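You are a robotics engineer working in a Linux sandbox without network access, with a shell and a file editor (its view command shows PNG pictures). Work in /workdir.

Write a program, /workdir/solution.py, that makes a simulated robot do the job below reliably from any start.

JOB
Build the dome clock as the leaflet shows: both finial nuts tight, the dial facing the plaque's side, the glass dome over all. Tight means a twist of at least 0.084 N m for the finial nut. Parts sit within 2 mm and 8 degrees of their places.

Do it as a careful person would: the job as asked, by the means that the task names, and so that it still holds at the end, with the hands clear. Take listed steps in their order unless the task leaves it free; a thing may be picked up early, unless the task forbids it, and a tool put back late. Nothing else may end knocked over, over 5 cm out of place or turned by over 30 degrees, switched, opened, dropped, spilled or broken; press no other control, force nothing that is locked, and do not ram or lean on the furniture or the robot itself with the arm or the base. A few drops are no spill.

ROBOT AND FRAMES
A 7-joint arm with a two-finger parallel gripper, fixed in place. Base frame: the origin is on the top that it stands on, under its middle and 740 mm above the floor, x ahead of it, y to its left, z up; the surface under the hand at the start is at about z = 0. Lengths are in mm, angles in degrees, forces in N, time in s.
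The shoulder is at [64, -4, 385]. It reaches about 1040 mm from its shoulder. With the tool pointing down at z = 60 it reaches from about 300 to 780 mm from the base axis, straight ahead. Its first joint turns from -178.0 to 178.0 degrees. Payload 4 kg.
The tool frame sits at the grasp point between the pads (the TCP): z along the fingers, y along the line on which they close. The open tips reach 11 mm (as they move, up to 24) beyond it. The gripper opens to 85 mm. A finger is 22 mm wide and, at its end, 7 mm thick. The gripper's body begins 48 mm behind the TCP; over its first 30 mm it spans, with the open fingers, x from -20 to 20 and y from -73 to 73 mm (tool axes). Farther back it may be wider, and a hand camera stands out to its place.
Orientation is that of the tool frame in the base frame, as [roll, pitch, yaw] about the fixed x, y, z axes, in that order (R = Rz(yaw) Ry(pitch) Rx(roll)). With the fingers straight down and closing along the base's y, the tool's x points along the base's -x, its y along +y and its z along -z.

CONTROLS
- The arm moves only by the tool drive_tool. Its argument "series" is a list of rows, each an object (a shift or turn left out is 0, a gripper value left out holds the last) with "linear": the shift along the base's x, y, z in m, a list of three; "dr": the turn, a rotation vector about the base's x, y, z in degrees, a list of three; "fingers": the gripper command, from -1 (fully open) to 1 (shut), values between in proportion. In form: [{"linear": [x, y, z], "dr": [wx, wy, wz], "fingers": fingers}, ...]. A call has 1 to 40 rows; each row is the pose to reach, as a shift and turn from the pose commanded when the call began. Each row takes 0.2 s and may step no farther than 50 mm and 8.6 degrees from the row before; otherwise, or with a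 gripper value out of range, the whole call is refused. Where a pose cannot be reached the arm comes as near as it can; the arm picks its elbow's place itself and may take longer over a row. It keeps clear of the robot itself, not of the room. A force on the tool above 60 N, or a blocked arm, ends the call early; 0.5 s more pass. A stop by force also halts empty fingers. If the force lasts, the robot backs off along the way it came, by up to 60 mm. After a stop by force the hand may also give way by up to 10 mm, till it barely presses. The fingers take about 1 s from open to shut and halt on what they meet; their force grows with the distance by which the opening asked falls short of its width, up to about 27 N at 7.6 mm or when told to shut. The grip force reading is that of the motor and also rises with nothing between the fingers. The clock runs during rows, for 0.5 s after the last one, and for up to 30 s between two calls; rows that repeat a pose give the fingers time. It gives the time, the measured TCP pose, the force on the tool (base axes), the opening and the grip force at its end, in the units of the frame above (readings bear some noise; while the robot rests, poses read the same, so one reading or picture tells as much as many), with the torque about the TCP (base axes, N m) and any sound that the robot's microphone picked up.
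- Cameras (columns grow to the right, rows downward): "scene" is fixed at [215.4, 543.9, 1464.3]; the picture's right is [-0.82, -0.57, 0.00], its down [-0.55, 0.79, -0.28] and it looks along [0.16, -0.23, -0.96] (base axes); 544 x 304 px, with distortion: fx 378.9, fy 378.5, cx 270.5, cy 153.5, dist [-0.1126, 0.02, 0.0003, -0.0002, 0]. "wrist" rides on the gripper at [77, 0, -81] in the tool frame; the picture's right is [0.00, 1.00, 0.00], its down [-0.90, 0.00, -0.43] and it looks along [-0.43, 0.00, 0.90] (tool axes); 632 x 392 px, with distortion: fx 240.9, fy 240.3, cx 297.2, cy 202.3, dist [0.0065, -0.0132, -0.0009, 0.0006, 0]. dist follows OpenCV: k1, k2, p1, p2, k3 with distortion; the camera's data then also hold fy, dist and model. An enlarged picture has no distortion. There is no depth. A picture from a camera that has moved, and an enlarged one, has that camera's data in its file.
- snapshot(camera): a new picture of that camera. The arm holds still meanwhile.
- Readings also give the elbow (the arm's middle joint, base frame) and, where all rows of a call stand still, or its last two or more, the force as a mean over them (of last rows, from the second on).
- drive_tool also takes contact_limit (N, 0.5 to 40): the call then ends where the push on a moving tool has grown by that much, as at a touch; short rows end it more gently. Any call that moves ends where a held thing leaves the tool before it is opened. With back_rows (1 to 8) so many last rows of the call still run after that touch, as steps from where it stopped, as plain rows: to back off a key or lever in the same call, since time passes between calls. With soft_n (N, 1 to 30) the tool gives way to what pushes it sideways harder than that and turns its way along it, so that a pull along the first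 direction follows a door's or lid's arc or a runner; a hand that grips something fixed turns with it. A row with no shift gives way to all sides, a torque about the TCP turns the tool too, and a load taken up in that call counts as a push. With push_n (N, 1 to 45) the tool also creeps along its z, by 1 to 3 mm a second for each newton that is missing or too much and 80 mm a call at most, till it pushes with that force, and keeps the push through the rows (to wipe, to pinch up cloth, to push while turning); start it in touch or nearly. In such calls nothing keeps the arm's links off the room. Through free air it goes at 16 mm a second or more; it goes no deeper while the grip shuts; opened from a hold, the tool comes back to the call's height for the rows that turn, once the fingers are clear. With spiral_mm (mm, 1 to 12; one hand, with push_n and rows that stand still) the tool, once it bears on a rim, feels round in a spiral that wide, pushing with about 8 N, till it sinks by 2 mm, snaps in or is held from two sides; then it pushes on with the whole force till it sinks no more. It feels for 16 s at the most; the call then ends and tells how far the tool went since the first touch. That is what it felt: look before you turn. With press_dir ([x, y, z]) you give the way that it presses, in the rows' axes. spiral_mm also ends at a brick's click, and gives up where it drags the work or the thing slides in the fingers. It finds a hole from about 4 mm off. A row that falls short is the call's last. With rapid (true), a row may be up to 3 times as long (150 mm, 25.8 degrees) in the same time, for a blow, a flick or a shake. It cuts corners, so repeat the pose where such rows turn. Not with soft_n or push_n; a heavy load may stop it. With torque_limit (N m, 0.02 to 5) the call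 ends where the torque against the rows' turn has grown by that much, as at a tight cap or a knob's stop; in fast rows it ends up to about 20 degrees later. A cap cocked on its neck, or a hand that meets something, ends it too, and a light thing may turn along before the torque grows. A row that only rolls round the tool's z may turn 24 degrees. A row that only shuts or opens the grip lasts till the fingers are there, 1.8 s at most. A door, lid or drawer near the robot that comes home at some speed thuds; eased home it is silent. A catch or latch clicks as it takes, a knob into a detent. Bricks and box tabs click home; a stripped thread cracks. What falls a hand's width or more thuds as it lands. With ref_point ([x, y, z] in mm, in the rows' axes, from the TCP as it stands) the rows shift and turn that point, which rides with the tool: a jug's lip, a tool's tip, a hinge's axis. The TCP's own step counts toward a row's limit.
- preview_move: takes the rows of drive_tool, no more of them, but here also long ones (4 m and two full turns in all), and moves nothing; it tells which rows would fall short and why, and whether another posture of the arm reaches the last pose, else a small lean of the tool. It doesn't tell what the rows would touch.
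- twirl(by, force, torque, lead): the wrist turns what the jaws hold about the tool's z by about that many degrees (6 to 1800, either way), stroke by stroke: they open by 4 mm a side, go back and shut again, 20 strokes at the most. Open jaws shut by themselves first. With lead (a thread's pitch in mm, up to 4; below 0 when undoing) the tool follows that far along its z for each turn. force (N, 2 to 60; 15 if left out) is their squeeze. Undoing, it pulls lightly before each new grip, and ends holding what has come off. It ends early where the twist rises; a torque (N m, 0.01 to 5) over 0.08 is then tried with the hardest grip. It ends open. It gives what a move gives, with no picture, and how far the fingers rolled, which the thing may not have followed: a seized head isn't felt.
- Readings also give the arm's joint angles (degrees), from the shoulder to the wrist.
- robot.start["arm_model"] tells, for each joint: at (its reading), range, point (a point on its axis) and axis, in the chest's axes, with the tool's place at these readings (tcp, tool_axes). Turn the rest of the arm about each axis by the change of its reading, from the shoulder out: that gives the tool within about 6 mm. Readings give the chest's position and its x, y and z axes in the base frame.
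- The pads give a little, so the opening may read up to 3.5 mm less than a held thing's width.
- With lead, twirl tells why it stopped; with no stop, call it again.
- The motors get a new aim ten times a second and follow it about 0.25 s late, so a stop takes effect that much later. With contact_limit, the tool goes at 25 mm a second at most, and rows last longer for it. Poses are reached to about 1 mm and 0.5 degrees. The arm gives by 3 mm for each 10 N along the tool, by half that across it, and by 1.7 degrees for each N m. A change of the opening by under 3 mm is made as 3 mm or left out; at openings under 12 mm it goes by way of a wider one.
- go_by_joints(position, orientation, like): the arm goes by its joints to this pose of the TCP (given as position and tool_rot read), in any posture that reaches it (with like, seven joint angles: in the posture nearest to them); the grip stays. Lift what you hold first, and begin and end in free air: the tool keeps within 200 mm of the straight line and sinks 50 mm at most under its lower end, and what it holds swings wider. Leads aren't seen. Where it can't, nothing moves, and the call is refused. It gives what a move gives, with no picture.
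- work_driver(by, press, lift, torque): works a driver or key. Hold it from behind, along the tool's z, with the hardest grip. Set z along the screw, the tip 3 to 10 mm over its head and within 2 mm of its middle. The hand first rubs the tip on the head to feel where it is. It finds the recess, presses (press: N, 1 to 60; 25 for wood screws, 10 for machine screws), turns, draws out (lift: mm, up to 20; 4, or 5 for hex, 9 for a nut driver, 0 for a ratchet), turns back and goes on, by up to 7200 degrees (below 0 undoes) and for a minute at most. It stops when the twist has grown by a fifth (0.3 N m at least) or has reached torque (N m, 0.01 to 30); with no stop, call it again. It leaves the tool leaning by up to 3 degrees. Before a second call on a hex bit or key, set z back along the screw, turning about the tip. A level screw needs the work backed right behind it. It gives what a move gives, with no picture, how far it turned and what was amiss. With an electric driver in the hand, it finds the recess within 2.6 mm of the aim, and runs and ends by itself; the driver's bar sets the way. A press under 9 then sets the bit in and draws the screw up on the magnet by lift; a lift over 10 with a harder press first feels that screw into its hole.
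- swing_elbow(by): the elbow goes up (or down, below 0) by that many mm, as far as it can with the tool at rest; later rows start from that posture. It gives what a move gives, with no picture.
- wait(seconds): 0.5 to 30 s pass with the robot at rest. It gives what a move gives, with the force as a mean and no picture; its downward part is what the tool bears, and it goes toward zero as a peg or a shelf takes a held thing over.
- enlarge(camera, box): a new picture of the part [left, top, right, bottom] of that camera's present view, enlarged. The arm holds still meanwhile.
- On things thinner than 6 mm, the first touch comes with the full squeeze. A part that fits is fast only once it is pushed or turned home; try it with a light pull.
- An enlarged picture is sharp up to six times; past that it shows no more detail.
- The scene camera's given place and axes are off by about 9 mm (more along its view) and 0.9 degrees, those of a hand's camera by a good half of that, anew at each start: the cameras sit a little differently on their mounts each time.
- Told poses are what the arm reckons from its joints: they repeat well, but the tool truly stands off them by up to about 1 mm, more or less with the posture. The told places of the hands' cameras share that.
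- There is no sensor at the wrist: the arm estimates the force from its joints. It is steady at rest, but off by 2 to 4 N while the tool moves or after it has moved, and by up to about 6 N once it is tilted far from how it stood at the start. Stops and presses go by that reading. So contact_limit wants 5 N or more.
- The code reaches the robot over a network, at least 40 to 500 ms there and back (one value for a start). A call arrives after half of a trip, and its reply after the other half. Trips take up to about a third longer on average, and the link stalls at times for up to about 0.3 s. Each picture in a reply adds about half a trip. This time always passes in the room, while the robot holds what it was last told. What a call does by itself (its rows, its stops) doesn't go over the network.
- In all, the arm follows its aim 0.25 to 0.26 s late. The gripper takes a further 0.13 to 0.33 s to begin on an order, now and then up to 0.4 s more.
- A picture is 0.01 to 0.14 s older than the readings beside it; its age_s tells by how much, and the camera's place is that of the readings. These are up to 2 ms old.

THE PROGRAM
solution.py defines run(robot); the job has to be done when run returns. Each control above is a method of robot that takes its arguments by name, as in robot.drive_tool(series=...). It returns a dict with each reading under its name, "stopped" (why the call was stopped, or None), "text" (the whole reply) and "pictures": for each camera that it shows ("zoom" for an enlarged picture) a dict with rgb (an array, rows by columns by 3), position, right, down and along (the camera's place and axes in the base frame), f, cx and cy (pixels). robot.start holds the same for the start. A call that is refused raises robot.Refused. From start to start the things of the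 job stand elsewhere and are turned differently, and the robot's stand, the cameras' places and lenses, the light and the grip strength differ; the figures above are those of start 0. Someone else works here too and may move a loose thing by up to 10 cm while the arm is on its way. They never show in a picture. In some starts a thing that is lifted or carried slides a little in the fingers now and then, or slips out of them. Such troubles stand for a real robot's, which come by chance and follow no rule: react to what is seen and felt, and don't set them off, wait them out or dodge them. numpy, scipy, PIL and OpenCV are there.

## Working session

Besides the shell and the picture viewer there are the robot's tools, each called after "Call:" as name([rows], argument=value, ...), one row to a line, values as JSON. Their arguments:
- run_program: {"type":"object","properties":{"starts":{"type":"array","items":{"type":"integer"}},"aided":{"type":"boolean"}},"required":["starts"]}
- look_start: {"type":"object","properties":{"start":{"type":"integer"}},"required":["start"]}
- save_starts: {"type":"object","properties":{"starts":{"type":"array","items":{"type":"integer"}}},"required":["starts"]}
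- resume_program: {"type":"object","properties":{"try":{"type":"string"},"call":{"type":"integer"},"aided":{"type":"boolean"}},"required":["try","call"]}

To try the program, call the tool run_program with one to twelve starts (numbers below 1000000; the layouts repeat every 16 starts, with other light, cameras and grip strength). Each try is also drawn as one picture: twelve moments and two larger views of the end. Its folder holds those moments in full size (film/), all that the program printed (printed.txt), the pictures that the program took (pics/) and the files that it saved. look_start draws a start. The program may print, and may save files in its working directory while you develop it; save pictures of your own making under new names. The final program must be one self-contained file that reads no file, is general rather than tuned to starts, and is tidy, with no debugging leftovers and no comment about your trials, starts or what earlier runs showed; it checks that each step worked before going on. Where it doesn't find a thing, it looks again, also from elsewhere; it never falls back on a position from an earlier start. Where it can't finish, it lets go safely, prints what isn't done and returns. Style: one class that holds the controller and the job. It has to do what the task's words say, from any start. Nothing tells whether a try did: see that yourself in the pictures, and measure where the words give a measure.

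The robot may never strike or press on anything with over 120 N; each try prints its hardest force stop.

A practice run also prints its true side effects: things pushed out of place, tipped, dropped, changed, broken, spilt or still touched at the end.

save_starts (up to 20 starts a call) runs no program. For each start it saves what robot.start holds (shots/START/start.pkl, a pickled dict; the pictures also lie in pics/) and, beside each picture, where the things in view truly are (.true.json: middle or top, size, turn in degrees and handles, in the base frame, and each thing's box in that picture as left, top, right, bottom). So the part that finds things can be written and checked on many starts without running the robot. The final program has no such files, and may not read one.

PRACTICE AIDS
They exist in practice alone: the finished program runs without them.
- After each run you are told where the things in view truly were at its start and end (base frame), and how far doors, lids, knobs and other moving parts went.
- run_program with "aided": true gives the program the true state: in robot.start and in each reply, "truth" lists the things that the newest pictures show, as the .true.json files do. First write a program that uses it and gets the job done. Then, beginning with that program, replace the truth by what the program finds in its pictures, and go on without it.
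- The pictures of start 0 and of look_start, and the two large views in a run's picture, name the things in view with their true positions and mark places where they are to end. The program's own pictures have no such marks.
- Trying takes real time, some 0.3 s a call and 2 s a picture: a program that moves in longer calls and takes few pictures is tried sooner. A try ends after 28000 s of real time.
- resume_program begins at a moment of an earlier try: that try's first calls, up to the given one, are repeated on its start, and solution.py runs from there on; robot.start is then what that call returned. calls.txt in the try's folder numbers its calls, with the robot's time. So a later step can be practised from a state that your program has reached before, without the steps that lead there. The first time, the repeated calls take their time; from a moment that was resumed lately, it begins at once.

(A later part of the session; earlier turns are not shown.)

```bash
cd /workdir && cat dev/p1.py dev/p2.py
```

```text
"""Builds the dome clock of the leaflet with a 7-joint arm, a parallel gripper and a hand camera.

Every part has a small solid model. The models are fitted to the edges in enlarged pictures, on the
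table, in the fingers and on the clock, and the same models keep the hand clear of its surroundings.
Lengths are in mm and angles in degrees; a pose is a 4 x 4 matrix in the robot's base frame.
"""
from functools import lru_cache
from types import SimpleNamespace as Record

import cv2
import numpy as np
from scipy import ndimage
from scipy.spatial import ConvexHull
from scipy.spatial.transform import Rotation

X, Y, Z = np.eye(3)


# ---------------------------------------------------------------------------------------- poses

def unit(v):
    return np.asarray(v, float) / max(np.linalg.norm(v), 1e-12)


def shift(*v):
    """The pose that only translates, by a vector or by three numbers."""
    T = np.eye(4)
    T[:3, 3] = np.ravel(v)
    return T


def turn(axis, degrees=None):
    """The pose that only rotates, about an axis or by a rotation vector in degrees."""
    T = np.eye(4)
    vector = np.radians(axis) if degrees is None else unit(axis) * np.radians(degrees)
    T[:3, :3] = cv2.Rodrigues(np.asarray(vector, float))[0]
    return T


def frame(x, z, origin=(0, 0, 0)):
    """The pose with this z axis and an x axis as near to the given one as can be."""
    T = shift(origin)
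    z = unit(z)
    y = unit(np.cross(z, x))
    T[:3, :3] = np.column_stack([np.cross(y, z), y, z])
    return T


def swing(a, b):
    """The smallest rotation that takes direction a to direction b."""
    axis = np.cross(a, b)
    return turn(axis if np.linalg.norm(axis) > 1e-9 else np.cross(a, [0.6, 0.7, 0.4]), angle(a, b))


def inverse(T):
    U = np.eye(4)
    U[:3, :3] = T[:3, :3].T
    U[:3, 3] = -T[:3, :3].T @ T[:3, 3]
    return U


def placed(T, origin):
    """T with its origin put elsewhere."""
    return shift(np.asarray(origin, float) - T[:3, 3]) @ T


def carry(T, points):
    return np.asarray(points, float) @ T[:3, :3].T + T[:3, 3]


def twist(A, B):
    """The rotation vector, in degrees, that turns pose A into pose B."""
    return Rotation.from_matrix(B[:3, :3] @ A[:3, :3].T).as_rotvec(degrees=True)


def angle(a, b):
    return np.degrees(np.arccos(np.clip(unit(a) @ unit(b), -1, 1)))


def bearing(v):
    return np.degrees(np.arctan2(v[1], v[0]))


def heading(degrees):
    return turn(Z, degrees)[:3, 0]


def wrap(degrees, period=360):
    return (degrees + period / 2) % period - period / 2


def pointing(towards, lean=0, origin=(0, 0, 0)):
    """The tool pointing down with its camera towards a bearing; a positive lean raises the camera."""
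    return frame(heading(towards), -Z, origin) @ turn(Y, lean)


# --------------------------------------------------------------------------------- solid models

def lathe(*profile, at=np.eye(4), sides=36):
    """The corners of a convex solid of revolution with the profile (radius, height), ..."""
    a = np.arange(sides) * 2 * np.pi / sides
    grown = 1 + (np.pi / sides) ** 2 / 3
    return carry(at, [(r * grown * np.cos(t), r * grown * np.sin(t), z) for r, z in profile for t in a])


def bevelled(radius, low, high, bevel, **where):
    return lathe((radius - bevel, low), (radius, low + bevel), (radius, high - bevel), (radius - bevel, high), **where)


def prism(outline, low, high, at=np.eye(4)):
    return carry(at, [(x, y, z) for x, y in outline for z in (low, high)])


def block(x0, x1, y0, y1, z0, z1, at=np.eye(4)):
    return prism([(x0, y0), (x1, y0), (x1, y1), (x0, y1)], z0, z1, at)


def bore(at, radius, bevel=0.0, owner=0):
    """The rims of a hole that opens along the z axis of a pose, as (start, end, normal, owner) edges."""
    a = np.arange(25) * 2 * np.pi / 24
    out = np.column_stack([np.cos(a), np.sin(a), 0 * a])
    rims = [(out * (radius + bevel), np.tile(Z, (25, 1)))]
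    if bevel:
        rims.append((out * radius - Z * bevel, (Z - out) / np.sqrt(2)))
    return [(carry(at, p[:-1]), carry(at, p[1:]), n[:-1] @ at[:3, :3].T, owner) for p, n in rims]


def model(solids, bores=(), glass=(), grain=2.5):
    """A model made of convex solids: their faces, their edges and points spread over their surface."""
    hulls, edges, cloud = [], [], []
    for index, corners in enumerate([*solids, *glass]):
        hull = ConvexHull(corners)
        normals = hull.equations[:, :3]
        face, side = np.nonzero(hull.neighbors > np.arange(len(normals))[:, None])
        other = hull.neighbors[face, side]
        bend = np.sum(normals[face] * normals[other], axis=1)
        ends = [corners[hull.simplices[face, (side + k) % 3]] for k in (1, 2)]
        real = bend < 0.99999
        edges.append((ends[0][real], ends[1][real], normals[face][real], normals[other][real],
                      bend[real] < 0.95, np.full(real.sum(), index)))
        low, high = corners.min(axis=0), corners.max(axis=0)
        hulls.append(Record(corners=corners[hull.vertices], planes=np.unique(hull.equations.round(5), axis=0),
                            low=low, high=high, middle=(low + high) / 2, radius=np.linalg.norm(high - low) / 2,
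                            opaque=index < len(solids)))
        triangles = corners[hull.simplices]
        steps = np.ceil(np.linalg.norm(triangles - np.roll(triangles, 1, axis=1), axis=2).max(axis=1) / grain)
        for n in np.unique(steps).astype(int):
            i, j = np.triu_indices(n + 1)
            cloud.append((np.column_stack([i, j - i, n - j]) / n @ triangles[steps == n]).reshape(-1, 3))
    for a, b, normal, owner in (rim for hole in bores for rim in hole):
        edges.append((a, b, normal, normal, np.ones(len(a), bool), np.full(len(a), owner)))
    a, b, left, right, sharp, owner = (np.concatenate(column) for column in zip(*edges))
    cloud = np.concatenate(cloud)
    cloud = cloud[np.unique(np.floor(cloud / grain) @ [1, 1e3, 1e6], return_index=True)[1]]
    corners = np.concatenate([hull.corners for hull in hulls])
    middle = (corners.min(axis=0) + corners.max(axis=0)) / 2
    return Record(hulls=hulls, a=a, b=b, left=left, right=right, sharp=sharp, owner=owner, cloud=cloud,
                  corners=corners, middle=middle, radius=np.linalg.norm(corners - middle, axis=1).max())


def hidden(points, eye, shape, T=np.eye(4), margin=0.0, owner=None):
    """Which of the points a model at pose T hides from the eye."""
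    back = inverse(T)
    points, eye = carry(back, points), carry(back, eye)
    rays = eye - points
    covered = np.zeros(len(points), bool)
    length = np.sum(rays * rays, axis=1)
    for index, hull in enumerate(shape.hulls):
        along = np.clip(np.sum((hull.middle - points) * rays, axis=1) / length, 0, 1)
        near = np.linalg.norm(points + rays * along[:, None] - hull.middle, axis=1) < hull.radius + 2 * max(margin, 0)
        near &= ~covered if owner is None else ~covered & (owner != index)
        if hull.opaque and near.any():
            slope = rays[near] @ hull.planes[:, :3].T
            slope[np.abs(slope) < 1e-9] = 1e-9
            cut = (margin - points[near] @ hull.planes[:, :3].T - hull.planes[:, 3]) / slope
            enter = np.where(slope < 0, cut, 0).max(axis=1).clip(0, None)
            covered[near] = enter < np.where(slope > 0, cut, 1).min(axis=1).clip(None, 1)
    return covered


# ---------------------------------------------------------------------------------------- things

ROD, PIN_CIRCLE, BOARD_TOP = 39.05, 22.0, 9.0
OVER, FACING = turn(X, 180), turn(X, 90)
SIDES = (1, -1)


def kind(name, shape, period=0, holds=(), rests=((0, 0),), colour="brass"):
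    """A kind of thing. Its origin lies on its axis, where it sits on the part below it.

    period: the turn about its axis that leaves it unchanged; 0 if it is round.
    holds: where the pads take it, as (height, bearing of the closing axis, width, depths of the fingertips).
    rests: the attitudes in which to look for it, as (tilt, turn about its own axis).
    """
    return Record(name=name, shape=shape, period=period, holds=holds, rests=rests, colour=colour)


def tilts(*angles, spins=(0,)):
    return [(0, 0)] + [(tilt, spin) for tilt in angles for spin in spins]


def pin(radius, low, high, x=0.0, y=0.0, bevel=0.9):
    return lathe((radius, low), (radius, high - bevel), (radius - bevel, high), at=shift(x, y, 0), sides=20)


BASE = kind("base", model(
    [lathe((64, 0), (64, 7), (58.1, 13.4), sides=72), lathe((49.3, 13.4), (49.3, 17.3), (47.75, 19.5), sides=72),
     pin(4, 19.5, 23.4), block(-17.1, 17.1, -65.7, -60, 0.6, 9)]
    + [pin(2.5, 19.5, 98.7, s * ROD, bevel=1.2) for s in SIDES]), 360)
CUP = kind("guard cup", model(
    [lathe((10, 0), (10, 5)), lathe((12, 5), (12, 11.6), (11, 12.8))],
    [bore(shift(0, 0, 12.8), 2.75, 1.3, 1), bore(OVER, 4.3, 0.8)]),
    holds=[(8.3, 90, 23.5, (4.5, 3))], rests=tilts(25, 45, 68, 90, 115, 150, 180))
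CARRIER = kind("pendulum carrier", model(
    [lathe((1.7, 0), (2.5, 0.9), (2.5, 38)), lathe((7, 8), (7, 11.3), (5.5, 12.9)), pin(1.6, 51.8, 58, bevel=0.4),
     lathe((4.5, 37.8), (6.25, 39.3), (6.25, 50), (4.5, 51.8))]
    + [carry(turn(Z, a), solid) for a in (45, 135, 225, 315) for solid in (
        block(0, PIN_CIRCLE, -2.05, 2.05, 8.1, 10.4), pin(1.8, 10.6, 19.3, PIN_CIRCLE),
        lathe((4.95, 8), (4.95, 10.6), at=shift(PIN_CIRCLE, 0, 0), sides=24))]), 90,
    holds=[(44.5, spin, 12, (7, 4)) for spin in range(0, 90, 15)], rests=tilts(22, 45, 70, 90, 112, spins=(0, 45)))
BALL = kind("pendulum ball", model(
    [lathe(*[(8.5 * np.sin(t), 7.5 - 8.5 * np.cos(t)) for t in np.linspace(0.49, 3.07, 18)])], [bore(OVER, 2.1, 0.8)]),
    holds=[(7.5, 90, 16, (4.5, 3))])
PLINTH = kind("column plinth", model(
    [lathe((7.25, 0), (8.8, 1.7), (8.8, 8.3), (7.25, 10))], [bore(shift(0, 0, 10), 2.8, 0.9), bore(OVER, 2.8, 0.9)]),
    holds=[(5, 90, 16.5, (3, 2))], rests=tilts(25, 46, 68, 90))
COLUMN = kind("fluted column", model(
    [lathe((5.87, 0), (5.87, 55.9)), lathe((6.25, 2.8), (6.25, 53.1))], [bore(shift(0, 0, 55.9), 2.8), bore(OVER, 2.8)]),
    holds=[(45, 90, 12, (10, 3.5))], rests=tilts(75, 90), colour="ivory")
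PLATFORM = kind("platform", model(
    [prism([(s * (ROD + 8.05 * np.cos(t)), 8.05 * np.sin(t)) for s in SIDES for t in np.linspace(-1.31, 1.31, 11)]
           + [(s * 19.2, k * 13.05) for s in SIDES for k in SIDES], 0, 4)] + [pin(2, 4, 11.8, s * 12) for s in SIDES],
    [bore(shift(s * ROD, 0, 2) @ T @ shift(0, 0, 2), 2.75) for s in SIDES for T in (np.eye(4), OVER)]), 180,
    holds=[(2, 90, 26, (5, 1))], rests=tilts(15, spins=(0, 90)) + [(90, 90), (150, 90)])
NUT = kind("finial nut", model(
    [lathe((6.4, 0), (7.15, 0.8), (7.15, 10.3), (6.4, 11.1)), lathe((3, 11.1), (3, 13.3)),
     lathe((3.4, 13.3), (5, 14.2), (4.5, 17.2), (0.3, 25.3))], [bore(OVER, 2.75, 0.9)]),
    holds=[(5.5, 90, 13.5, (3.5, 4.5))], rests=tilts(65, 90, 115))
MOVEMENT = kind("movement", model(
    [block(-22, 22, -12, 12, 0, 50), lathe((26, 13.5), (26, 16.3), at=shift(0, 0, 28.2) @ FACING, sides=48)],
    [bore(shift(s * 10, 0, 50), 1.95) for s in SIDES] + [bore(shift(s * 12, 0, 0) @ OVER, 2.25) for s in SIDES]
    + [bore(shift(0, -16.3, 28.2) @ FACING, 24.6, owner=1)]), 360,
    holds=[(46, 0, 44, (13, 8))], rests=tilts(22, 68, 90, spins=(90, 270)) + [(90, 0), (90, 180), (180, 0)])
CREST = kind("crest", model(
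    [prism([(s * x, z) for s in SIDES for x, z in ((17, 0), (17, 4.8), (6.3, 12.5))], -2.05, 2.05, FACING),
     lathe((6.5, -1.98), (6.5, 1.98), at=shift(0, 0, 13) @ FACING)]
    + [lathe((5.05, -1.98), (5.05, 1.98), at=shift(s * 14, 0, 5) @ FACING) for s in SIDES]
    + [lathe((0.9, -6), (1.65, -5.2), (1.65, 0), at=shift(s * 10, 0, 0), sides=16) for s in SIDES],
    [bore(shift(x, 0, z) @ turn(X, s * 90) @ shift(0, 0, 2.1), r) for s in SIDES
     for x, z, r in ((0, 13, 3), (14, 5, 2), (-14, 5, 2))]), 180,
    holds=[(11, 90, 4, (5,)), (5, 0, 38, (3, 1))], rests=[(0, 0), (90, 90), (70, 90), (110, 90)])
DOME = kind("glass dome", model(
    [lathe((5.7, 154), (5.7, 163.5)), lathe((9.6, 163.5), (10.9, 164.8), (10.9, 174.4), (8, 177.8))],
    glass=[lathe((51, 2.7), *[(51 * np.cos(t), 107 + 49 * np.sin(t)) for t in np.linspace(0, 1.45, 9)], sides=48),
           lathe((53.4, 0), (53.4, 2.7), sides=48)], grain=5), holds=[(169.5, 90, 21.5, (7,))])
LEFT_BOARD = kind("pendulum board", model(
    [block(-94.5, 94.5, -114.5, 114.5, 0, BOARD_TOP), pin(8, 9, 21, 47, -14.5), pin(3.7, 9, 12, 64.8, -84.5)]
    + [solid for x in (-69.3, -19.3) for solid in [pin(2.3, 9, 16, x, 26)] + [
        part for y in (-34.5, -84.5) for part in (pin(4.5, 9, 15, x, y), pin(1.7, 15, 22, x, y))]], grain=3.5), 360)
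RIGHT_BOARD = kind("movement board", model(
    [block(-74.5, 74.5, -114.5, 114.5, 0, BOARD_TOP)] + [pin(2.2, 9, 16, x, -89) for x in (-45.5, 4.5)]
    + [block(x - 3, x + 3, -38, -22, 9, 19) for x in (-27, 25)] + [pin(4, 9, 20, x, 29.7) for x in (33.3, 53.3)],
    grain=3.5), 360)
LEAFLET = kind("leaflet", model(
    [prism([(0, 0), (0, 3.3), (151, 266), (175, 0)], -212, 212, frame(Y, X))], grain=7), 360)
STAND = kind("stand", model(
    [lathe((120, 0), (120, 70)), block(-95, 128, -135, 220, 60, 102), lathe((62, 100), (62, 440), at=shift(60, 0, 0)),
     lathe((50, 100), (50, 800), at=shift(-50, 165, 0))], grain=8))
HOLDERS = [(LEFT_BOARD, COLUMN, shift(-45.7, 85.5, 9)), (LEFT_BOARD, COLUMN, shift(29.3, 85.5, 9)),
           (RIGHT_BOARD, PLATFORM, shift(-0.9, -29.8, 19)), (RIGHT_BOARD, CREST, shift(43.3, 29.7, 20.1))]
STEPS = ([(CUP, shift(0, 0, 19.5)), (CARRIER, shift(0, 0, 24.3))]
         + [(BALL, turn(Z, a) @ shift(PIN_CIRCLE, 0, 34.9)) for a in (45, 225, 135, 315)]
         + [(part, shift(s * ROD, 0, z)) for part, z in ((PLINTH, 19.5), (COLUMN, 29.5)) for s in SIDES]
         + [(PLATFORM, shift(0, 0, 85.5))] + [(NUT, shift(s * ROD, 0, 89.5)) for s in SIDES]
         + [(MOVEMENT, shift(0, 0, 89.5)), (CREST, shift(0, 0, 139.5)), (DOME, shift(0, 0, 13.4))])


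# --------------------------------------------------------------------------------- hand and arm

SHOULDER = np.array([60.0, 0.0, 384.8])
UPPER_ARM, FOREARM, WRIST = 420.8, 314.3, 309.5


def fingertip(gap):
    """How far the fingertips reach beyond the TCP at an opening."""
    return np.sqrt(57.5 ** 2 - (gap / 2 - 5.7) ** 2) - 33


@lru_cache(None)
def hand(gap, whole=True):
    """The gripper in the tool frame, whole or only as far as its own camera sees it."""
    y, z = gap / 2, fingertip(gap)
    side = frame(Y, X)
    links = [([(y, z), (y + 7.5, z), (y + 7.5, z - 37.5), (y, z - 37.5)], 11),
             ([(y + 7, z - 7), (y + 13, z - 7), (y + 19, z - 35), (y + 7, z - 35)], 9),
             ([(y, z - 40), (y + 8, z - 36), (y + 17, z - 38), (y + 17, z - 50), (y + 1, z - 56)], 15),
             ([(y + 16, z - 41), (y + 31, z - 43), (y + 34, z - 52), (y / 5 + 63, z - 92), (30, -88)], 13),
             ([(y * 0.8 + 1, z * 0.75 - 51), (y * 0.8 + 14, z * 0.75 - 51), (24, -80), (5, -80)], 20)]
    solids = [prism([(s * a, b) for a, b in outline], -half, half, side) for outline, half in links for s in (1, -1)]
    solids.append(block(-20, 20, -40, 40, -80, -50))
    if whole:
        solids += [lathe((36, -74), (46, -105), (48, -355), sides=12), block(56, 108, -24, 24, -114, -70),
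                   block(0, 77, -49, 49, -192, -130), block(-64, 0, -26, 26, -143, -103)]
    return model(solids, grain=50)


def posture(T, near):
    """Joint angles, well within their ranges, that put the tool at a pose, and how awkward they are."""
    wrist = T[:3, 3] - WRIST * T[:3, 2] - SHOULDER
    span = np.linalg.norm(wrist)
    best = None, np.inf
    if not 258 < span < 726:
        return best
    elbow = np.degrees(np.arccos((span ** 2 - UPPER_ARM ** 2 - FOREARM ** 2) / (2 * UPPER_ARM * FOREARM)))
    for swivel in (0, 15, -15, 30, -30, 45, -45):
        bent = turn(Z, -swivel) @ turn(Y, elbow)
        v = UPPER_ARM * Z + FOREARM * bent[:3, 2]
        out = wrist[0] ** 2 + wrist[1] ** 2 - v[1] ** 2
        if out < 40 ** 2 or abs(swivel) > best[1]:
            continue
        first = bearing(wrist) - bearing([out ** 0.5, v[1]])
        second = bearing([wrist[2], out ** 0.5]) - bearing([v[2], v[0]])
        rest = (turn(Z, first) @ turn(Y, second) @ bent)[:3, :3].T @ T[:3, :3] * [-1, -1, 1]
        a, b = bearing(rest[:, 2]), angle(rest[:, 2], Z)
        c = bearing(((turn(Z, a) @ turn(Y, b))[:3, :3].T @ rest)[:, 0])
        for fifth, sixth, seventh in ((-a, b, -c), (180 - a, -b, 180 - c)):
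            q = wrap(np.array([first, second, swivel, elbow, fifth, sixth, seventh]))
            cost = abs(swivel) + 0.3 * abs(q[4]) + max(0, 12 - abs(q[5])) + 0.05 * np.abs(q - near).sum()
            if np.all(np.abs(q) < [160, 116, 90, 144, 150, 110, 163]) and cost < best[1]:
                best = q, cost
    return best


def room(shape, T, cloud, most):
    """The distance, up to a limit, that a model at pose T at least keeps from a cloud of points."""
    near = np.abs(cloud - carry(T, shape.middle)).max(axis=1) < shape.radius + most
    points = carry(inverse(T), cloud[near])
    for hull in shape.hulls:
        close = points[np.all((points > hull.low - most) & (points < hull.high + most), axis=1)]
        if len(close):
            most = min(most, (close @ hull.planes[:, :3].T + hull.planes[:, 3]).max(axis=1).min())
            if most <= 0:
                break
    return most


def limbs(q):
    """The elbow's and the wrist's places and the tool's pose at some joint angles."""
    elbow = shift(SHOULDER) @ turn(Z, q[0]) @ turn(Y, q[1]) @ turn(Z, -q[2]) @ shift(Z * UPPER_ARM)
    wrist = elbow @ turn(Y, q[3]) @ turn(Z, -q[4]) @ shift(Z * FOREARM)
    return elbow[:3, 3], wrist[:3, 3], wrist @ turn(Y, q[5]) @ turn(Z, 180 - q[6]) @ shift(Z * WRIST)


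def nudged(q, T):
    """Joint angles near to q that come close to a pose near to theirs."""
    for _ in range(3):
        here = limbs(q)[2]
        gaps = [np.r_[U[:3, 3] - here[:3, 3], 5 * twist(here, U)] for U in [T] + [limbs(q + e)[2] for e in np.eye(7)]]
        q = q + np.linalg.lstsq(np.vstack([np.transpose(gaps[1:]), 0.5 * np.eye(7)]), np.r_[gaps[0], np.zeros(7)])[0]
    return q


def passes(elbow, wrist, cloud):
    """Whether the forearm stays clear of a cloud of points."""
    points = cloud[cloud[:, 2] > min(elbow[2], wrist[2]) - 60] - wrist
    along = np.clip(points @ unit(elbow - wrist), 0, FOREARM)
    return not np.any(np.linalg.norm(points - along[:, None] * unit(elbow - wrist), axis=1) < 60)
```

```bash
cd /workdir && cat dev/p3.py dev/p4.py
```

```text
# --------------------------------------------------------------------------------------- vision

def project(view, points):
    """The pixels and depths at which a view shows points."""
    local = (np.asarray(points, float) - view.pose[:3, 3]) @ view.pose[:3, :3]
    depth = np.maximum(local[..., 2], 1e-3)
    return local[..., :2] * (view.f / depth)[..., None] + view.centre, depth


def rays(view, pixels):
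    flat = (np.asarray(pixels, float) - view.centre) / view.f
    return np.concatenate([flat, np.ones(flat.shape[:-1] + (1,))], axis=-1) @ view.pose[:3, :3].T


def inside(view, pixels, border=2):
    size = np.array(view.rgb.shape[1::-1])
    return np.all((pixels >= border) & (pixels < size - 1 - border), axis=-1)


def sample(image, pixels):
    """An image's values at an array of pixels with two leading axes."""
    return cv2.remap(image, pixels.astype(np.float32), None, cv2.INTER_LINEAR, borderMode=cv2.BORDER_REPLICATE)


def channels(view, blur):
    """Brightness and two colour differences of a view, smoothed."""
    blur = round(2 * max(blur, 0.5) ** 0.5) ** 2 / 4
    if blur not in view.cache:
        mix = np.array([[0.2, 0.25, 0.15], [0.0, 0.9, -0.9], [0.7, -0.7, 0.0]], np.float32)
        view.cache[blur] = cv2.GaussianBlur(view.rgb.astype(np.float32) @ mix.T, (0, 0), max(blur, 0.7))
    return view.cache[blur]


def outline(shape, T, view, blockers=(), count=200):
    """Points on those edges of a model that a view can show, with the edges' directions, in the model's frame."""
    eye = carry(inverse(T), view.pose[:3, 3])
    sight = eye - shape.a
    sight /= np.linalg.norm(sight, axis=1, keepdims=True)
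    left, right = np.sum(sight * shape.left, axis=1), np.sum(sight * shape.right, axis=1)
    shown = np.nonzero((left * right < 0) | (shape.sharp & (np.minimum(left, right) > 0.05)))[0]
    span = shape.b[shown] - shape.a[shown]
    length = np.linalg.norm(np.cross(span, sight[shown]), axis=1) + 1e-9
    total = np.cumsum(length)
    marks = (np.arange(count) + 0.5) * total[-1] / count
    edge = np.searchsorted(total, marks)
    points = shape.b[shown[edge]] - span[edge] * ((total[edge] - marks) / length[edge])[:, None]
    keep = ~hidden(points, eye, shape, margin=-0.04, owner=shape.owner[shown[edge]])
    world = carry(T, points)
    keep &= inside(view, project(view, world)[0], 4)
    for other, at, margin in list(blockers) + view.blockers:
        if keep.any():
            keep[keep] = ~hidden(world[keep], view.pose[:3, 3], other, at, margin)
    along = span[edge][keep]
    return points[keep], along / np.linalg.norm(along, axis=1, keepdims=True), total[-1] / count


def edge_geometry(view, T, points, along):
    """Pixels, depths and the unit normals in the picture of edge points."""
    pixels, depth = project(view, carry(T, points))
    tangent = project(view, carry(T, points + 0.05 * along))[0] - pixels
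    tangent /= np.linalg.norm(tangent, axis=1, keepdims=True) + 1e-12
    return pixels, depth, tangent[:, ::-1] * [1, -1]


def find_edges(view, pixels, normal, reach):
    """For each pixel the offset along its normal, within about reach pixels, to the likeliest edge, and its strength."""
    step = max(0.7, reach / 5)
    image = channels(view, 0.8 * step)
    offsets = np.arange(-11, 12) * step
    line = pixels[:, None] + normal[:, None] * offsets[:, None]
    tangent = (normal[:, ::-1] * [1, -1] * 1.6 * step)[:, None]
    profile = sum(sample(image, line + k * tangent) for k in (-1, 0, 1)) / 3
    slope = np.linalg.norm(profile[:, 2:] - profile[:, :-2], axis=2) / (profile[:, 1:-1, 0] + 25)
    centre, before, after = slope[:, 1:-1], slope[:, :-2], slope[:, 2:]
    offsets = offsets[2:-2]
    strength = centre ** 2 / (centre ** 2 + 0.07 ** 2) * ((centre >= before) & (centre > after))
    best = np.argmax(strength * np.sqrt(np.sqrt(centre)) * np.exp(-0.5 * (offsets / reach) ** 2), axis=1)
    rows = np.arange(len(best))
    a, b, c = before[rows, best], centre[rows, best], after[rows, best]
    fraction = np.clip(0.5 * (c - a) / np.maximum(2 * b - a - c, 1e-6), -0.5, 0.5)
    return offsets[best] + fraction * step, strength[rows, best]


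def fit(shape, T, views, blockers=(), reaches=(1.2, 0.7, 0.35, 0.2), slack=(20, 20, 20, 60, 60, 60), prior=None,
        count=200):
    """Moves a model until its edges lie on the edges in the views.

    slack is how far the pose may plausibly differ from the prior, along and about the three axes.
    Returns the pose, the share of the model's edges that the views confirm, and the length confirmed.
    """
    prior = T if prior is None else prior
    stiffness = np.diag(1 / np.square(np.asarray(slack, float)))
    share = length = 0.0
    for reach in reaches:
        found = []
        for view in views:
            points, along, spacing = outline(shape, T, view, blockers, count)
            if len(points) >= 6:
                pixels, depth, normal = edge_geometry(view, T, points, along)
                pixel = depth.mean() / view.f
                offset, strength = find_edges(view, pixels, normal, max(reach / pixel, 1.0))
                found.append((view, points, pixels + normal * offset[:, None], normal, strength, pixel, spacing))
        if not found:
            return T, 0.0, 0.0
        for narrowing in (1.0, 0.7, 0.5, 0.4):
            middle = carry(T, shape.middle)
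            error = np.r_[carry(prior, shape.middle) - middle, twist(T, prior)]
            hessian, gradient, support = stiffness.copy(), stiffness @ error, []
            for view, points, target, normal, strength, pixel, spacing in found:
                world = carry(T, points)
                pixels, depth = project(view, world)
                miss = np.sum((target - pixels) * normal, axis=1) * depth / view.f
                slant = np.sum(normal * (pixels - view.centre), axis=1) / view.f
                push = np.column_stack([normal, -slant]) @ view.pose[:3, :3].T
                jacobian = np.hstack([push, np.radians(np.cross(world - middle, push))])
                width = max(reach * narrowing, 0.5 * pixel)
                weight = strength / (1 + (miss / width) ** 2) ** 2 * view.weight * 40 / count / (0.08 + 0.3 * pixel) ** 2
                hessian += jacobian.T @ (jacobian * weight[:, None])
                gradient += jacobian.T @ (miss * weight)
                support.append((np.sum(strength * np.exp(-0.5 * (miss / (0.07 + 0.5 * pixel)) ** 2)), len(miss), spacing))
            step = np.linalg.solve(hessian, gradient)
            T = shift(middle + step[:3]) @ turn(step[3:]) @ shift(-middle) @ T
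        hits, totals, spacings = np.array(support).T
        share, length = hits.sum() / totals.sum(), hits @ spacings / len(views)
    return T, share, length



# -------------------------------------------------------------------------------- finding things

def camera_pose(shot):
    T = shift(shot["position"])
    T[:3, :3] = Rotation.from_matrix(np.column_stack([shot["right"], shot["down"], shot["along"]])).as_matrix()
    return T


def grid(x0, x1, y0, y1, step, z=0.0, at=np.eye(4)):
    """Points in rows and columns on a level plane."""
    x, y = np.meshgrid(np.arange(x0, x1, step), np.arange(y0, y1, step))
    return carry(at, np.stack([x, y, np.full(x.shape, z)], axis=-1))


def tint(view, colour):
    """How strongly each pixel of a view has a colour."""
    if colour not in view.cache:
        r, g, b = cv2.split(np.log(cv2.GaussianBlur(view.rgb.astype(np.float32), (0, 0), 0.8) + 10))
        view.cache[colour] = {"green": np.minimum(g - r, 2 * (g - b) + 0.25), "brass": g - b}[colour]
    return view.cache[colour]


def open_sight(view):
    """The pixels of a view that the fingers don't cover."""
    if "open" not in view.cache:
        mask = np.ones(view.rgb.shape[:2], np.uint8)
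        for shape, T, _ in view.blockers:
            for hull in shape.hulls:
                pixels = np.clip(project(view, carry(T, hull.corners))[0], -20000, 20000)
                cv2.fillConvexPoly(mask, cv2.convexHull(pixels.astype(np.int32)), 0)
        view.cache["open"] = cv2.erode(mask, np.ones((9, 9), np.uint8), borderValue=0)
    return view.cache["open"]


def flatten(view, image, points):
    """The values of an image of a view at a grid of points, and where the view shows these points."""
    pixels, depth = project(view, points)
    pixels = np.clip(pixels, -10, 10000)
    return sample(image, pixels), (sample(open_sight(view), pixels) > 0) & (depth > 30)


def find_mat(views):
    """The pose of the green work mat, with x along it."""
    points = grid(-300, 1100, -700, 1000, 5.0)
    layers = [flatten(view, cv2.GaussianBlur(tint(view, "green"), (0, 0), 1.2), points) for view in views]
    green = np.max([np.where(seen, value, -1) for value, seen in layers], axis=0)
    mask = (green > np.sort(green, axis=None)[-1000] - 0.12).astype(np.uint8)
    mask = cv2.morphologyEx(mask, cv2.MORPH_OPEN, np.ones((4, 4), np.uint8))
    if not mask.any():
        raise Trouble("the work mat is not in sight")
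    centre, size, direction = cv2.minAreaRect(points[mask > 0][:, :2].astype(np.float32))
    return shift(*centre, 0) @ turn(Z, direction + 90 * (size[0] < size[1]))
```

```bash
cd /workdir && cat dev/p5.py dev/patch_survey.py dev/dv.py
```

```text
# ------------------------------------------------------------------------------------ the worker

class Trouble(Exception):
    """A step did not go as planned."""


class Clockmaker:
    """Controls the arm and builds the clock."""

    def __init__(self, robot):
        self.robot = robot
        self.read(robot.start)
        self.lens = robot.start["pictures"]["wrist"]
        self.mount = inverse(self.tool) @ camera_pose(self.lens)
        self.correction = np.eye(4)
        self.things = [Record(kind=STAND, pose=np.eye(4), seat=None)]
        self.floor = 0.0
        self.held = self.hold = None

    # ------------------------------------------------------------------------------- moving

    def read(self, reply):
        self.tool = shift(reply["position"])
        self.tool[:3, :3] = Rotation.from_euler("xyz", reply["tool_rot"], degrees=True).as_matrix()
        self.gap = reply["finger_gap"]
        self.joints = np.array(reply["joint angles"], float)
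        self.force = np.array(reply["contact_force"], float)
        return reply

    def glide(self, goal, step=25.0, **options):
        """Moves the tool along a straight line. Returns why it was stopped, if it was."""
        way, rotation = goal[:3, 3] - self.tool[:3, 3], twist(self.tool, goal)
        count = min(38, int(max(np.linalg.norm(way) / step, np.linalg.norm(rotation) / 6)) + 1)
        shares = np.minimum(np.arange(1, count + 3) / count, 1)
        rows = [{"linear": (way * s / 1000).tolist(), "dr": (rotation * s).tolist()} for s in shares]
        return self.read(self.robot.drive_tool(series=rows, **options))["stopped"]

    def open_to(self, gap):
        if abs(gap - self.gap) > 1.5:
            self.read(self.robot.drive_tool(series=[{"fingers": float(np.clip(1 - gap / 42.5, -1, 1))}]))

    def obstacles(self, but=()):
        """Points on everything that the hand has to keep clear of."""
        return np.concatenate([carry(thing.pose, thing.kind.shape.cloud) for thing in self.things
                               if thing is not self.held and not any(thing is other for other in but)])

    def clearance(self, tool, gap, cloud, most, load=None):
        """How far the hand, and a load given as its model and its pose in the hand, stay from table and cloud."""
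        for shape, T in [(hand(round(gap)), tool)] + ([(load[0], tool @ load[1])] if load else []):
            most = min(most, (shape.corners @ T[2, :3]).min() + T[2, 3] - self.floor)
            if most > 0:
                most = room(shape, T, cloud, most)
        return most

    def route(self, goal):
        """The lowest clear way to a pose: how far to rise first, and the joint angles and poses to pass from there."""
        cloud = self.obstacles()
        load = self.held and (self.held.kind.shape, self.hold)
        low = min(self.tool[2, 3], goal[2, 3])
        for level in [low, *np.arange(low // 25 * 25 + 25, 520, 25)]:
            start, end = (shift(Z * max(0.0, level - T[2, 3])) @ T for T in (self.tool, goal))
            rise = start[2, 3] - self.tool[2, 3]
            first = self.joints
            if rise > 0:
                first = nudged(first, start)
            last = posture(end, first)[0]
            if last is None:
                continue
            error = start[:3, 3] - limbs(first)[2][:3, 3]
            count = int(np.abs(last - first).max() / 4 + np.linalg.norm(end[:3, 3] - start[:3, 3]) / 15) + 2
            way = []
            for share in np.linspace(0, 1, count):
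                joints = first + share * (last - first)
                elbow, wrist, tool = limbs(joints)
                tool = shift((1 - share) * error) @ tool
                if self.clearance(tool, self.gap, cloud, 14, load) < 14 or not passes(elbow, wrist, cloud):
                    break
                way.append((joints, tool))
            else:
                pieces = int(np.abs(last - first).max() / 70) + 1
                return rise, [way[round(k * (count - 1) / pieces)] for k in range(1, pieces + 1)]
        raise Trouble("there is no clear way for the arm")

    def travel(self, goal):
        """Goes up, across and down to a pose, clear of everything that is known."""
        rise, way = self.route(goal)
        for _ in range(3):
            if rise > 0:
                self.check(self.glide(shift(Z * (rise + 2)) @ self.tool))
                rise, way = self.route(goal)
        for joints, tool in way:
            orientation = Rotation.from_matrix(tool[:3, :3]).as_euler("xyz", degrees=True)
            try:
                reply = self.robot.go_by_joints(position=tool[:3, 3].tolist(), orientation=orientation.tolist(),
                                                like=joints.tolist())
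            except self.robot.Refused as refusal:
                raise Trouble(f"the arm refused a move: {refusal}")
            self.check(self.read(reply)["stopped"])
        self.check(self.glide(goal))

    def check(self, stopped):
        if stopped:
            raise Trouble(f"a move was stopped: {stopped}")

    # ------------------------------------------------------------------------------ looking

    def picture(self, box=None, camera="wrist"):
        """An undistorted view of a box of a camera's picture, or of all of it."""
        height, width = self.robot.start["pictures"][camera]["rgb"].shape[:2]
        box = [0, 0, width, height] if box is None else [int(v) for v in box]
        shot = self.robot.enlarge(camera=camera, box=box)["pictures"]["zoom"]
        told = camera_pose(shot)
        on_hand = camera == "wrist"
        return Record(rgb=np.asarray(shot["rgb"]), told=told, pose=told @ self.correction if on_hand else told,
                      f=shot["f"], centre=np.array([shot["cx"], shot["cy"]]), cache={}, weight=1.0,
                      blockers=[(hand(round(self.gap), False), self.tool, 0.8)] if on_hand else [])

    def overlook(self, place, towards, height=340):
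        """Takes the hand high over a place, or as near to that as it comes with ease."""
        out = (np.asarray(place) - SHOULDER) * [1, 1, 0]
        place = SHOULDER * [1, 1, 0] + unit(out) * np.clip(np.linalg.norm(out), 310, 620) + Z * height
        poses = [pointing(towards + extra, 0, place) for extra in (0, 15, -15, 30, -30)]
        self.travel(min(poses, key=lambda T: posture(T, self.joints)[1] + angle(T[:3, 0], heading(towards)) / 2))

    def survey(self):
        """Pictures of the whole work place from above everything on it."""
        self.floor = 280.0
        self.open_to(85)
        wide = [self.picture(camera="scene"), self.picture()]
        self.check(self.glide(placed(self.tool, [*self.tool[:2, 3], 360])))
        mat = find_mat(wide)
        for extra in (120, 0, -120):
            self.overlook(mat[:3, 3], bearing(mat[:3, 3] - SHOULDER) + extra, 360)
            wide.append(self.picture())
        mat = find_mat(wide)
        stations = ([(x, -50 * s, 90 * s) for s in SIDES for x in (-260, 0, 260)] + [(-100, 0, 0), (100, 0, 180)])
        stations = [(carry(mat, [x, y, 0]), bearing(mat[:3, 0]) + towards) for x, y, towards in stations]
        stations.sort(key=lambda station: wrap(station[1] - bearing(station[0] - SHOULDER)))
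        views = []
        for place, towards in stations:
            self.overlook(place, towards)
            views += [self.picture(box) for box in self.tiles()]
        self.floor = 0.0
        return mat, wide, views

    def tiles(self):
        """The whole picture of the hand camera, and three boxes that show its clear part twice as large."""
        height, width = self.lens["rgb"].shape[:2]
        corners = [(0, 0.08 * height), (0.45 * width, 0.08 * height), (0.22 * width, 0.4 * height)]
        return [None] + [(x, y, x + width / 2, y + height / 2) for x, y in corners]

import pickle
def run(robot):
    c=Clockmaker(robot);TR={}
    e=robot.enlarge
    def enl(**k):
        r=e(**k)
        for t in r.get('truth',[]): TR[(t['name'],tuple(t['centre']))]=t
        return r
    robot.enlarge=enl
    mat,wide,views=c.survey()
    def pk(v): return dict(png=cv2.imencode('.png',v.rgb)[1],told=v.told,f=v.f,centre=v.centre,tool=v.blockers[0][1] if v.blockers else None)
    pickle.dump(dict(mat=mat,wide=[pk(v) for v in wide],views=[pk(v) for v in views],truth=list(TR.values()),mount=c.mount),open('survey.pkl','wb'))
import sys,glob,json,os
for f in ('p1','p2','p3'):
    if os.path.exists(f'/workdir/dev/{f}.py'): exec(open(f'/workdir/dev/{f}.py').read())
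from scipy.optimize import least_squares
np.set_printoptions(suppress=True,precision=2,linewidth=170)
MOUNT=np.eye(4);MOUNT[:3,3]=[77.25,0,-81.2];MOUNT[:3,:3]=np.column_stack([Y,unit([-.9028,0,-.43]),unit([-.43,0,.9028])])
def load(f,E=np.eye(4)):
    d=json.load(open(f[:-4]+'.json'));T=np.eye(4);T[:3,:3]=Rotation.from_matrix(np.column_stack([d['right'],d['down'],d['along']])).as_matrix();T[:3,3]=d['position']
    return Record(rgb=cv2.imread(f)[:,:,::-1].copy(),told=T,pose=T@E,f=d['f'],centre=np.array([d['cx'],d['cy']]),cache={},blockers=[],weight=1.,d=d,name=os.path.basename(f)[:-4])
def E6(x): return shift(x[:3])@turn(x[3:6])
def draw(view,items,scale=1,gamma=1.3,crop=None,count=500,blockers=()):
    im=(255*(view.rgb[:,:,::-1]/255.)**(1/gamma)).astype('u1');im=cv2.resize(im,None,fx=scale,fy=scale,interpolation=cv2.INTER_CUBIC);allp=[]
    for shape,T in items:
        p,_,_=outline(shape,T,view,blockers,count)
        px=(project(view,carry(T,p))[0]+.5)*scale-.5;allp+=list(px)
        for u in px: cv2.circle(im,(int(u[0]*16),int(u[1]*16)),10,(255,0,200),-1,cv2.LINE_AA,4)
    if crop and allp:
        c=(np.min(allp,0)+np.max(allp,0))/2;im=cv2.getRectSubPix(im,crop,tuple(map(float,c)))
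    cv2.putText(im,getattr(view,'name',''),(3,12),0,.4,(255,255,0),1)
    return im
def sheet(ims,n,out='/workdir/pics/t.png'):
    h=max(i.shape[0] for i in ims);w=max(i.shape[1] for i in ims)
    ims=[cv2.copyMakeBorder(i,0,h-i.shape[0],0,w-i.shape[1],0) for i in ims]
    while len(ims)%n: ims.append(ims[0]*0)
    cv2.imwrite(out,np.vstack([np.hstack(ims[i:i+n]) for i in range(0,len(ims),n)]))
def ba(files,verbose=False):
    V=[load(f) for f in files];sift=cv2.SIFT_create(1200,contrastThreshold=0.01,enable_precise_upscale=True);K=[]
    for v in V:
        k,d=sift.detectAndCompute(cv2.cvtColor(v.rgb,cv2.COLOR_RGB2GRAY),None);K.append((np.array([p.pt for p in k]),d))
    M=[]
    def setp(x):
        for i,v in enumerate(V):
            v.pose=v.told@E6(x)
            if len(x)>6: e=x[6+6*i:12+6*i];v.pose=shift(e[:3])@placed(turn(e[3:])@v.pose,v.pose[:3,3])
    def epi(i,j,a,b):
        ra,rb=rays(V[i],a),rays(V[j],b);t=V[j].pose[:3,3]-V[i].pose[:3,3]
        n=np.cross(t,ra);n/=np.linalg.norm(n,axis=1,keepdims=True);return np.sum(n*rb,1)/np.linalg.norm(rb,axis=1)*V[j].f
    def gnd(i,a,z=0):
        r=rays(V[i],a);o=V[i].pose[:3,3];return o+r*((z-o[2])/r[:,2:])
    for i in range(len(V)):
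        for j in range(i):
            m=cv2.BFMatcher().knnMatch(K[i][1],K[j][1],k=2);m=[a for a,b in m if a.distance<.75*b.distance]
            if len(m)<12: continue
            a=K[i][0][[q.queryIdx for q in m]];b=K[j][0][[q.trainIdx for q in m]]
            ok=np.linalg.norm(gnd(i,a)-gnd(j,b),axis=1)<30
            if ok.sum()<12: continue
            H,inl=cv2.findHomography(a[ok],b[ok],cv2.RANSAC,.7);inl=inl.ravel()>0
            if inl.sum()>=12: M.append((i,j,a[ok][inl][:60],b[ok][inl][:60]))
    def res(x):
        setp(x);r=[(project(V[j],gnd(i,a))[0]-b).ravel()/.4 for i,j,a,b in M]
        return np.concatenate(r+[(x[6:].reshape(-1,6)/[.2,.2,.2,.03,.03,.03]).ravel()*3])
    r=least_squares(res,np.zeros(6),loss='cauchy',f_scale=3);x1=r.x
    r=least_squares(res,np.r_[r.x,np.zeros(6*len(V))],loss='cauchy',f_scale=2,max_nfev=15)
    if verbose: print(len(M),x1,'\n',r.x[:6],np.median(abs(r.fun))*.4);print(r.x[6:].reshape(-1,6).std(0))
    return r.x[:6]
```

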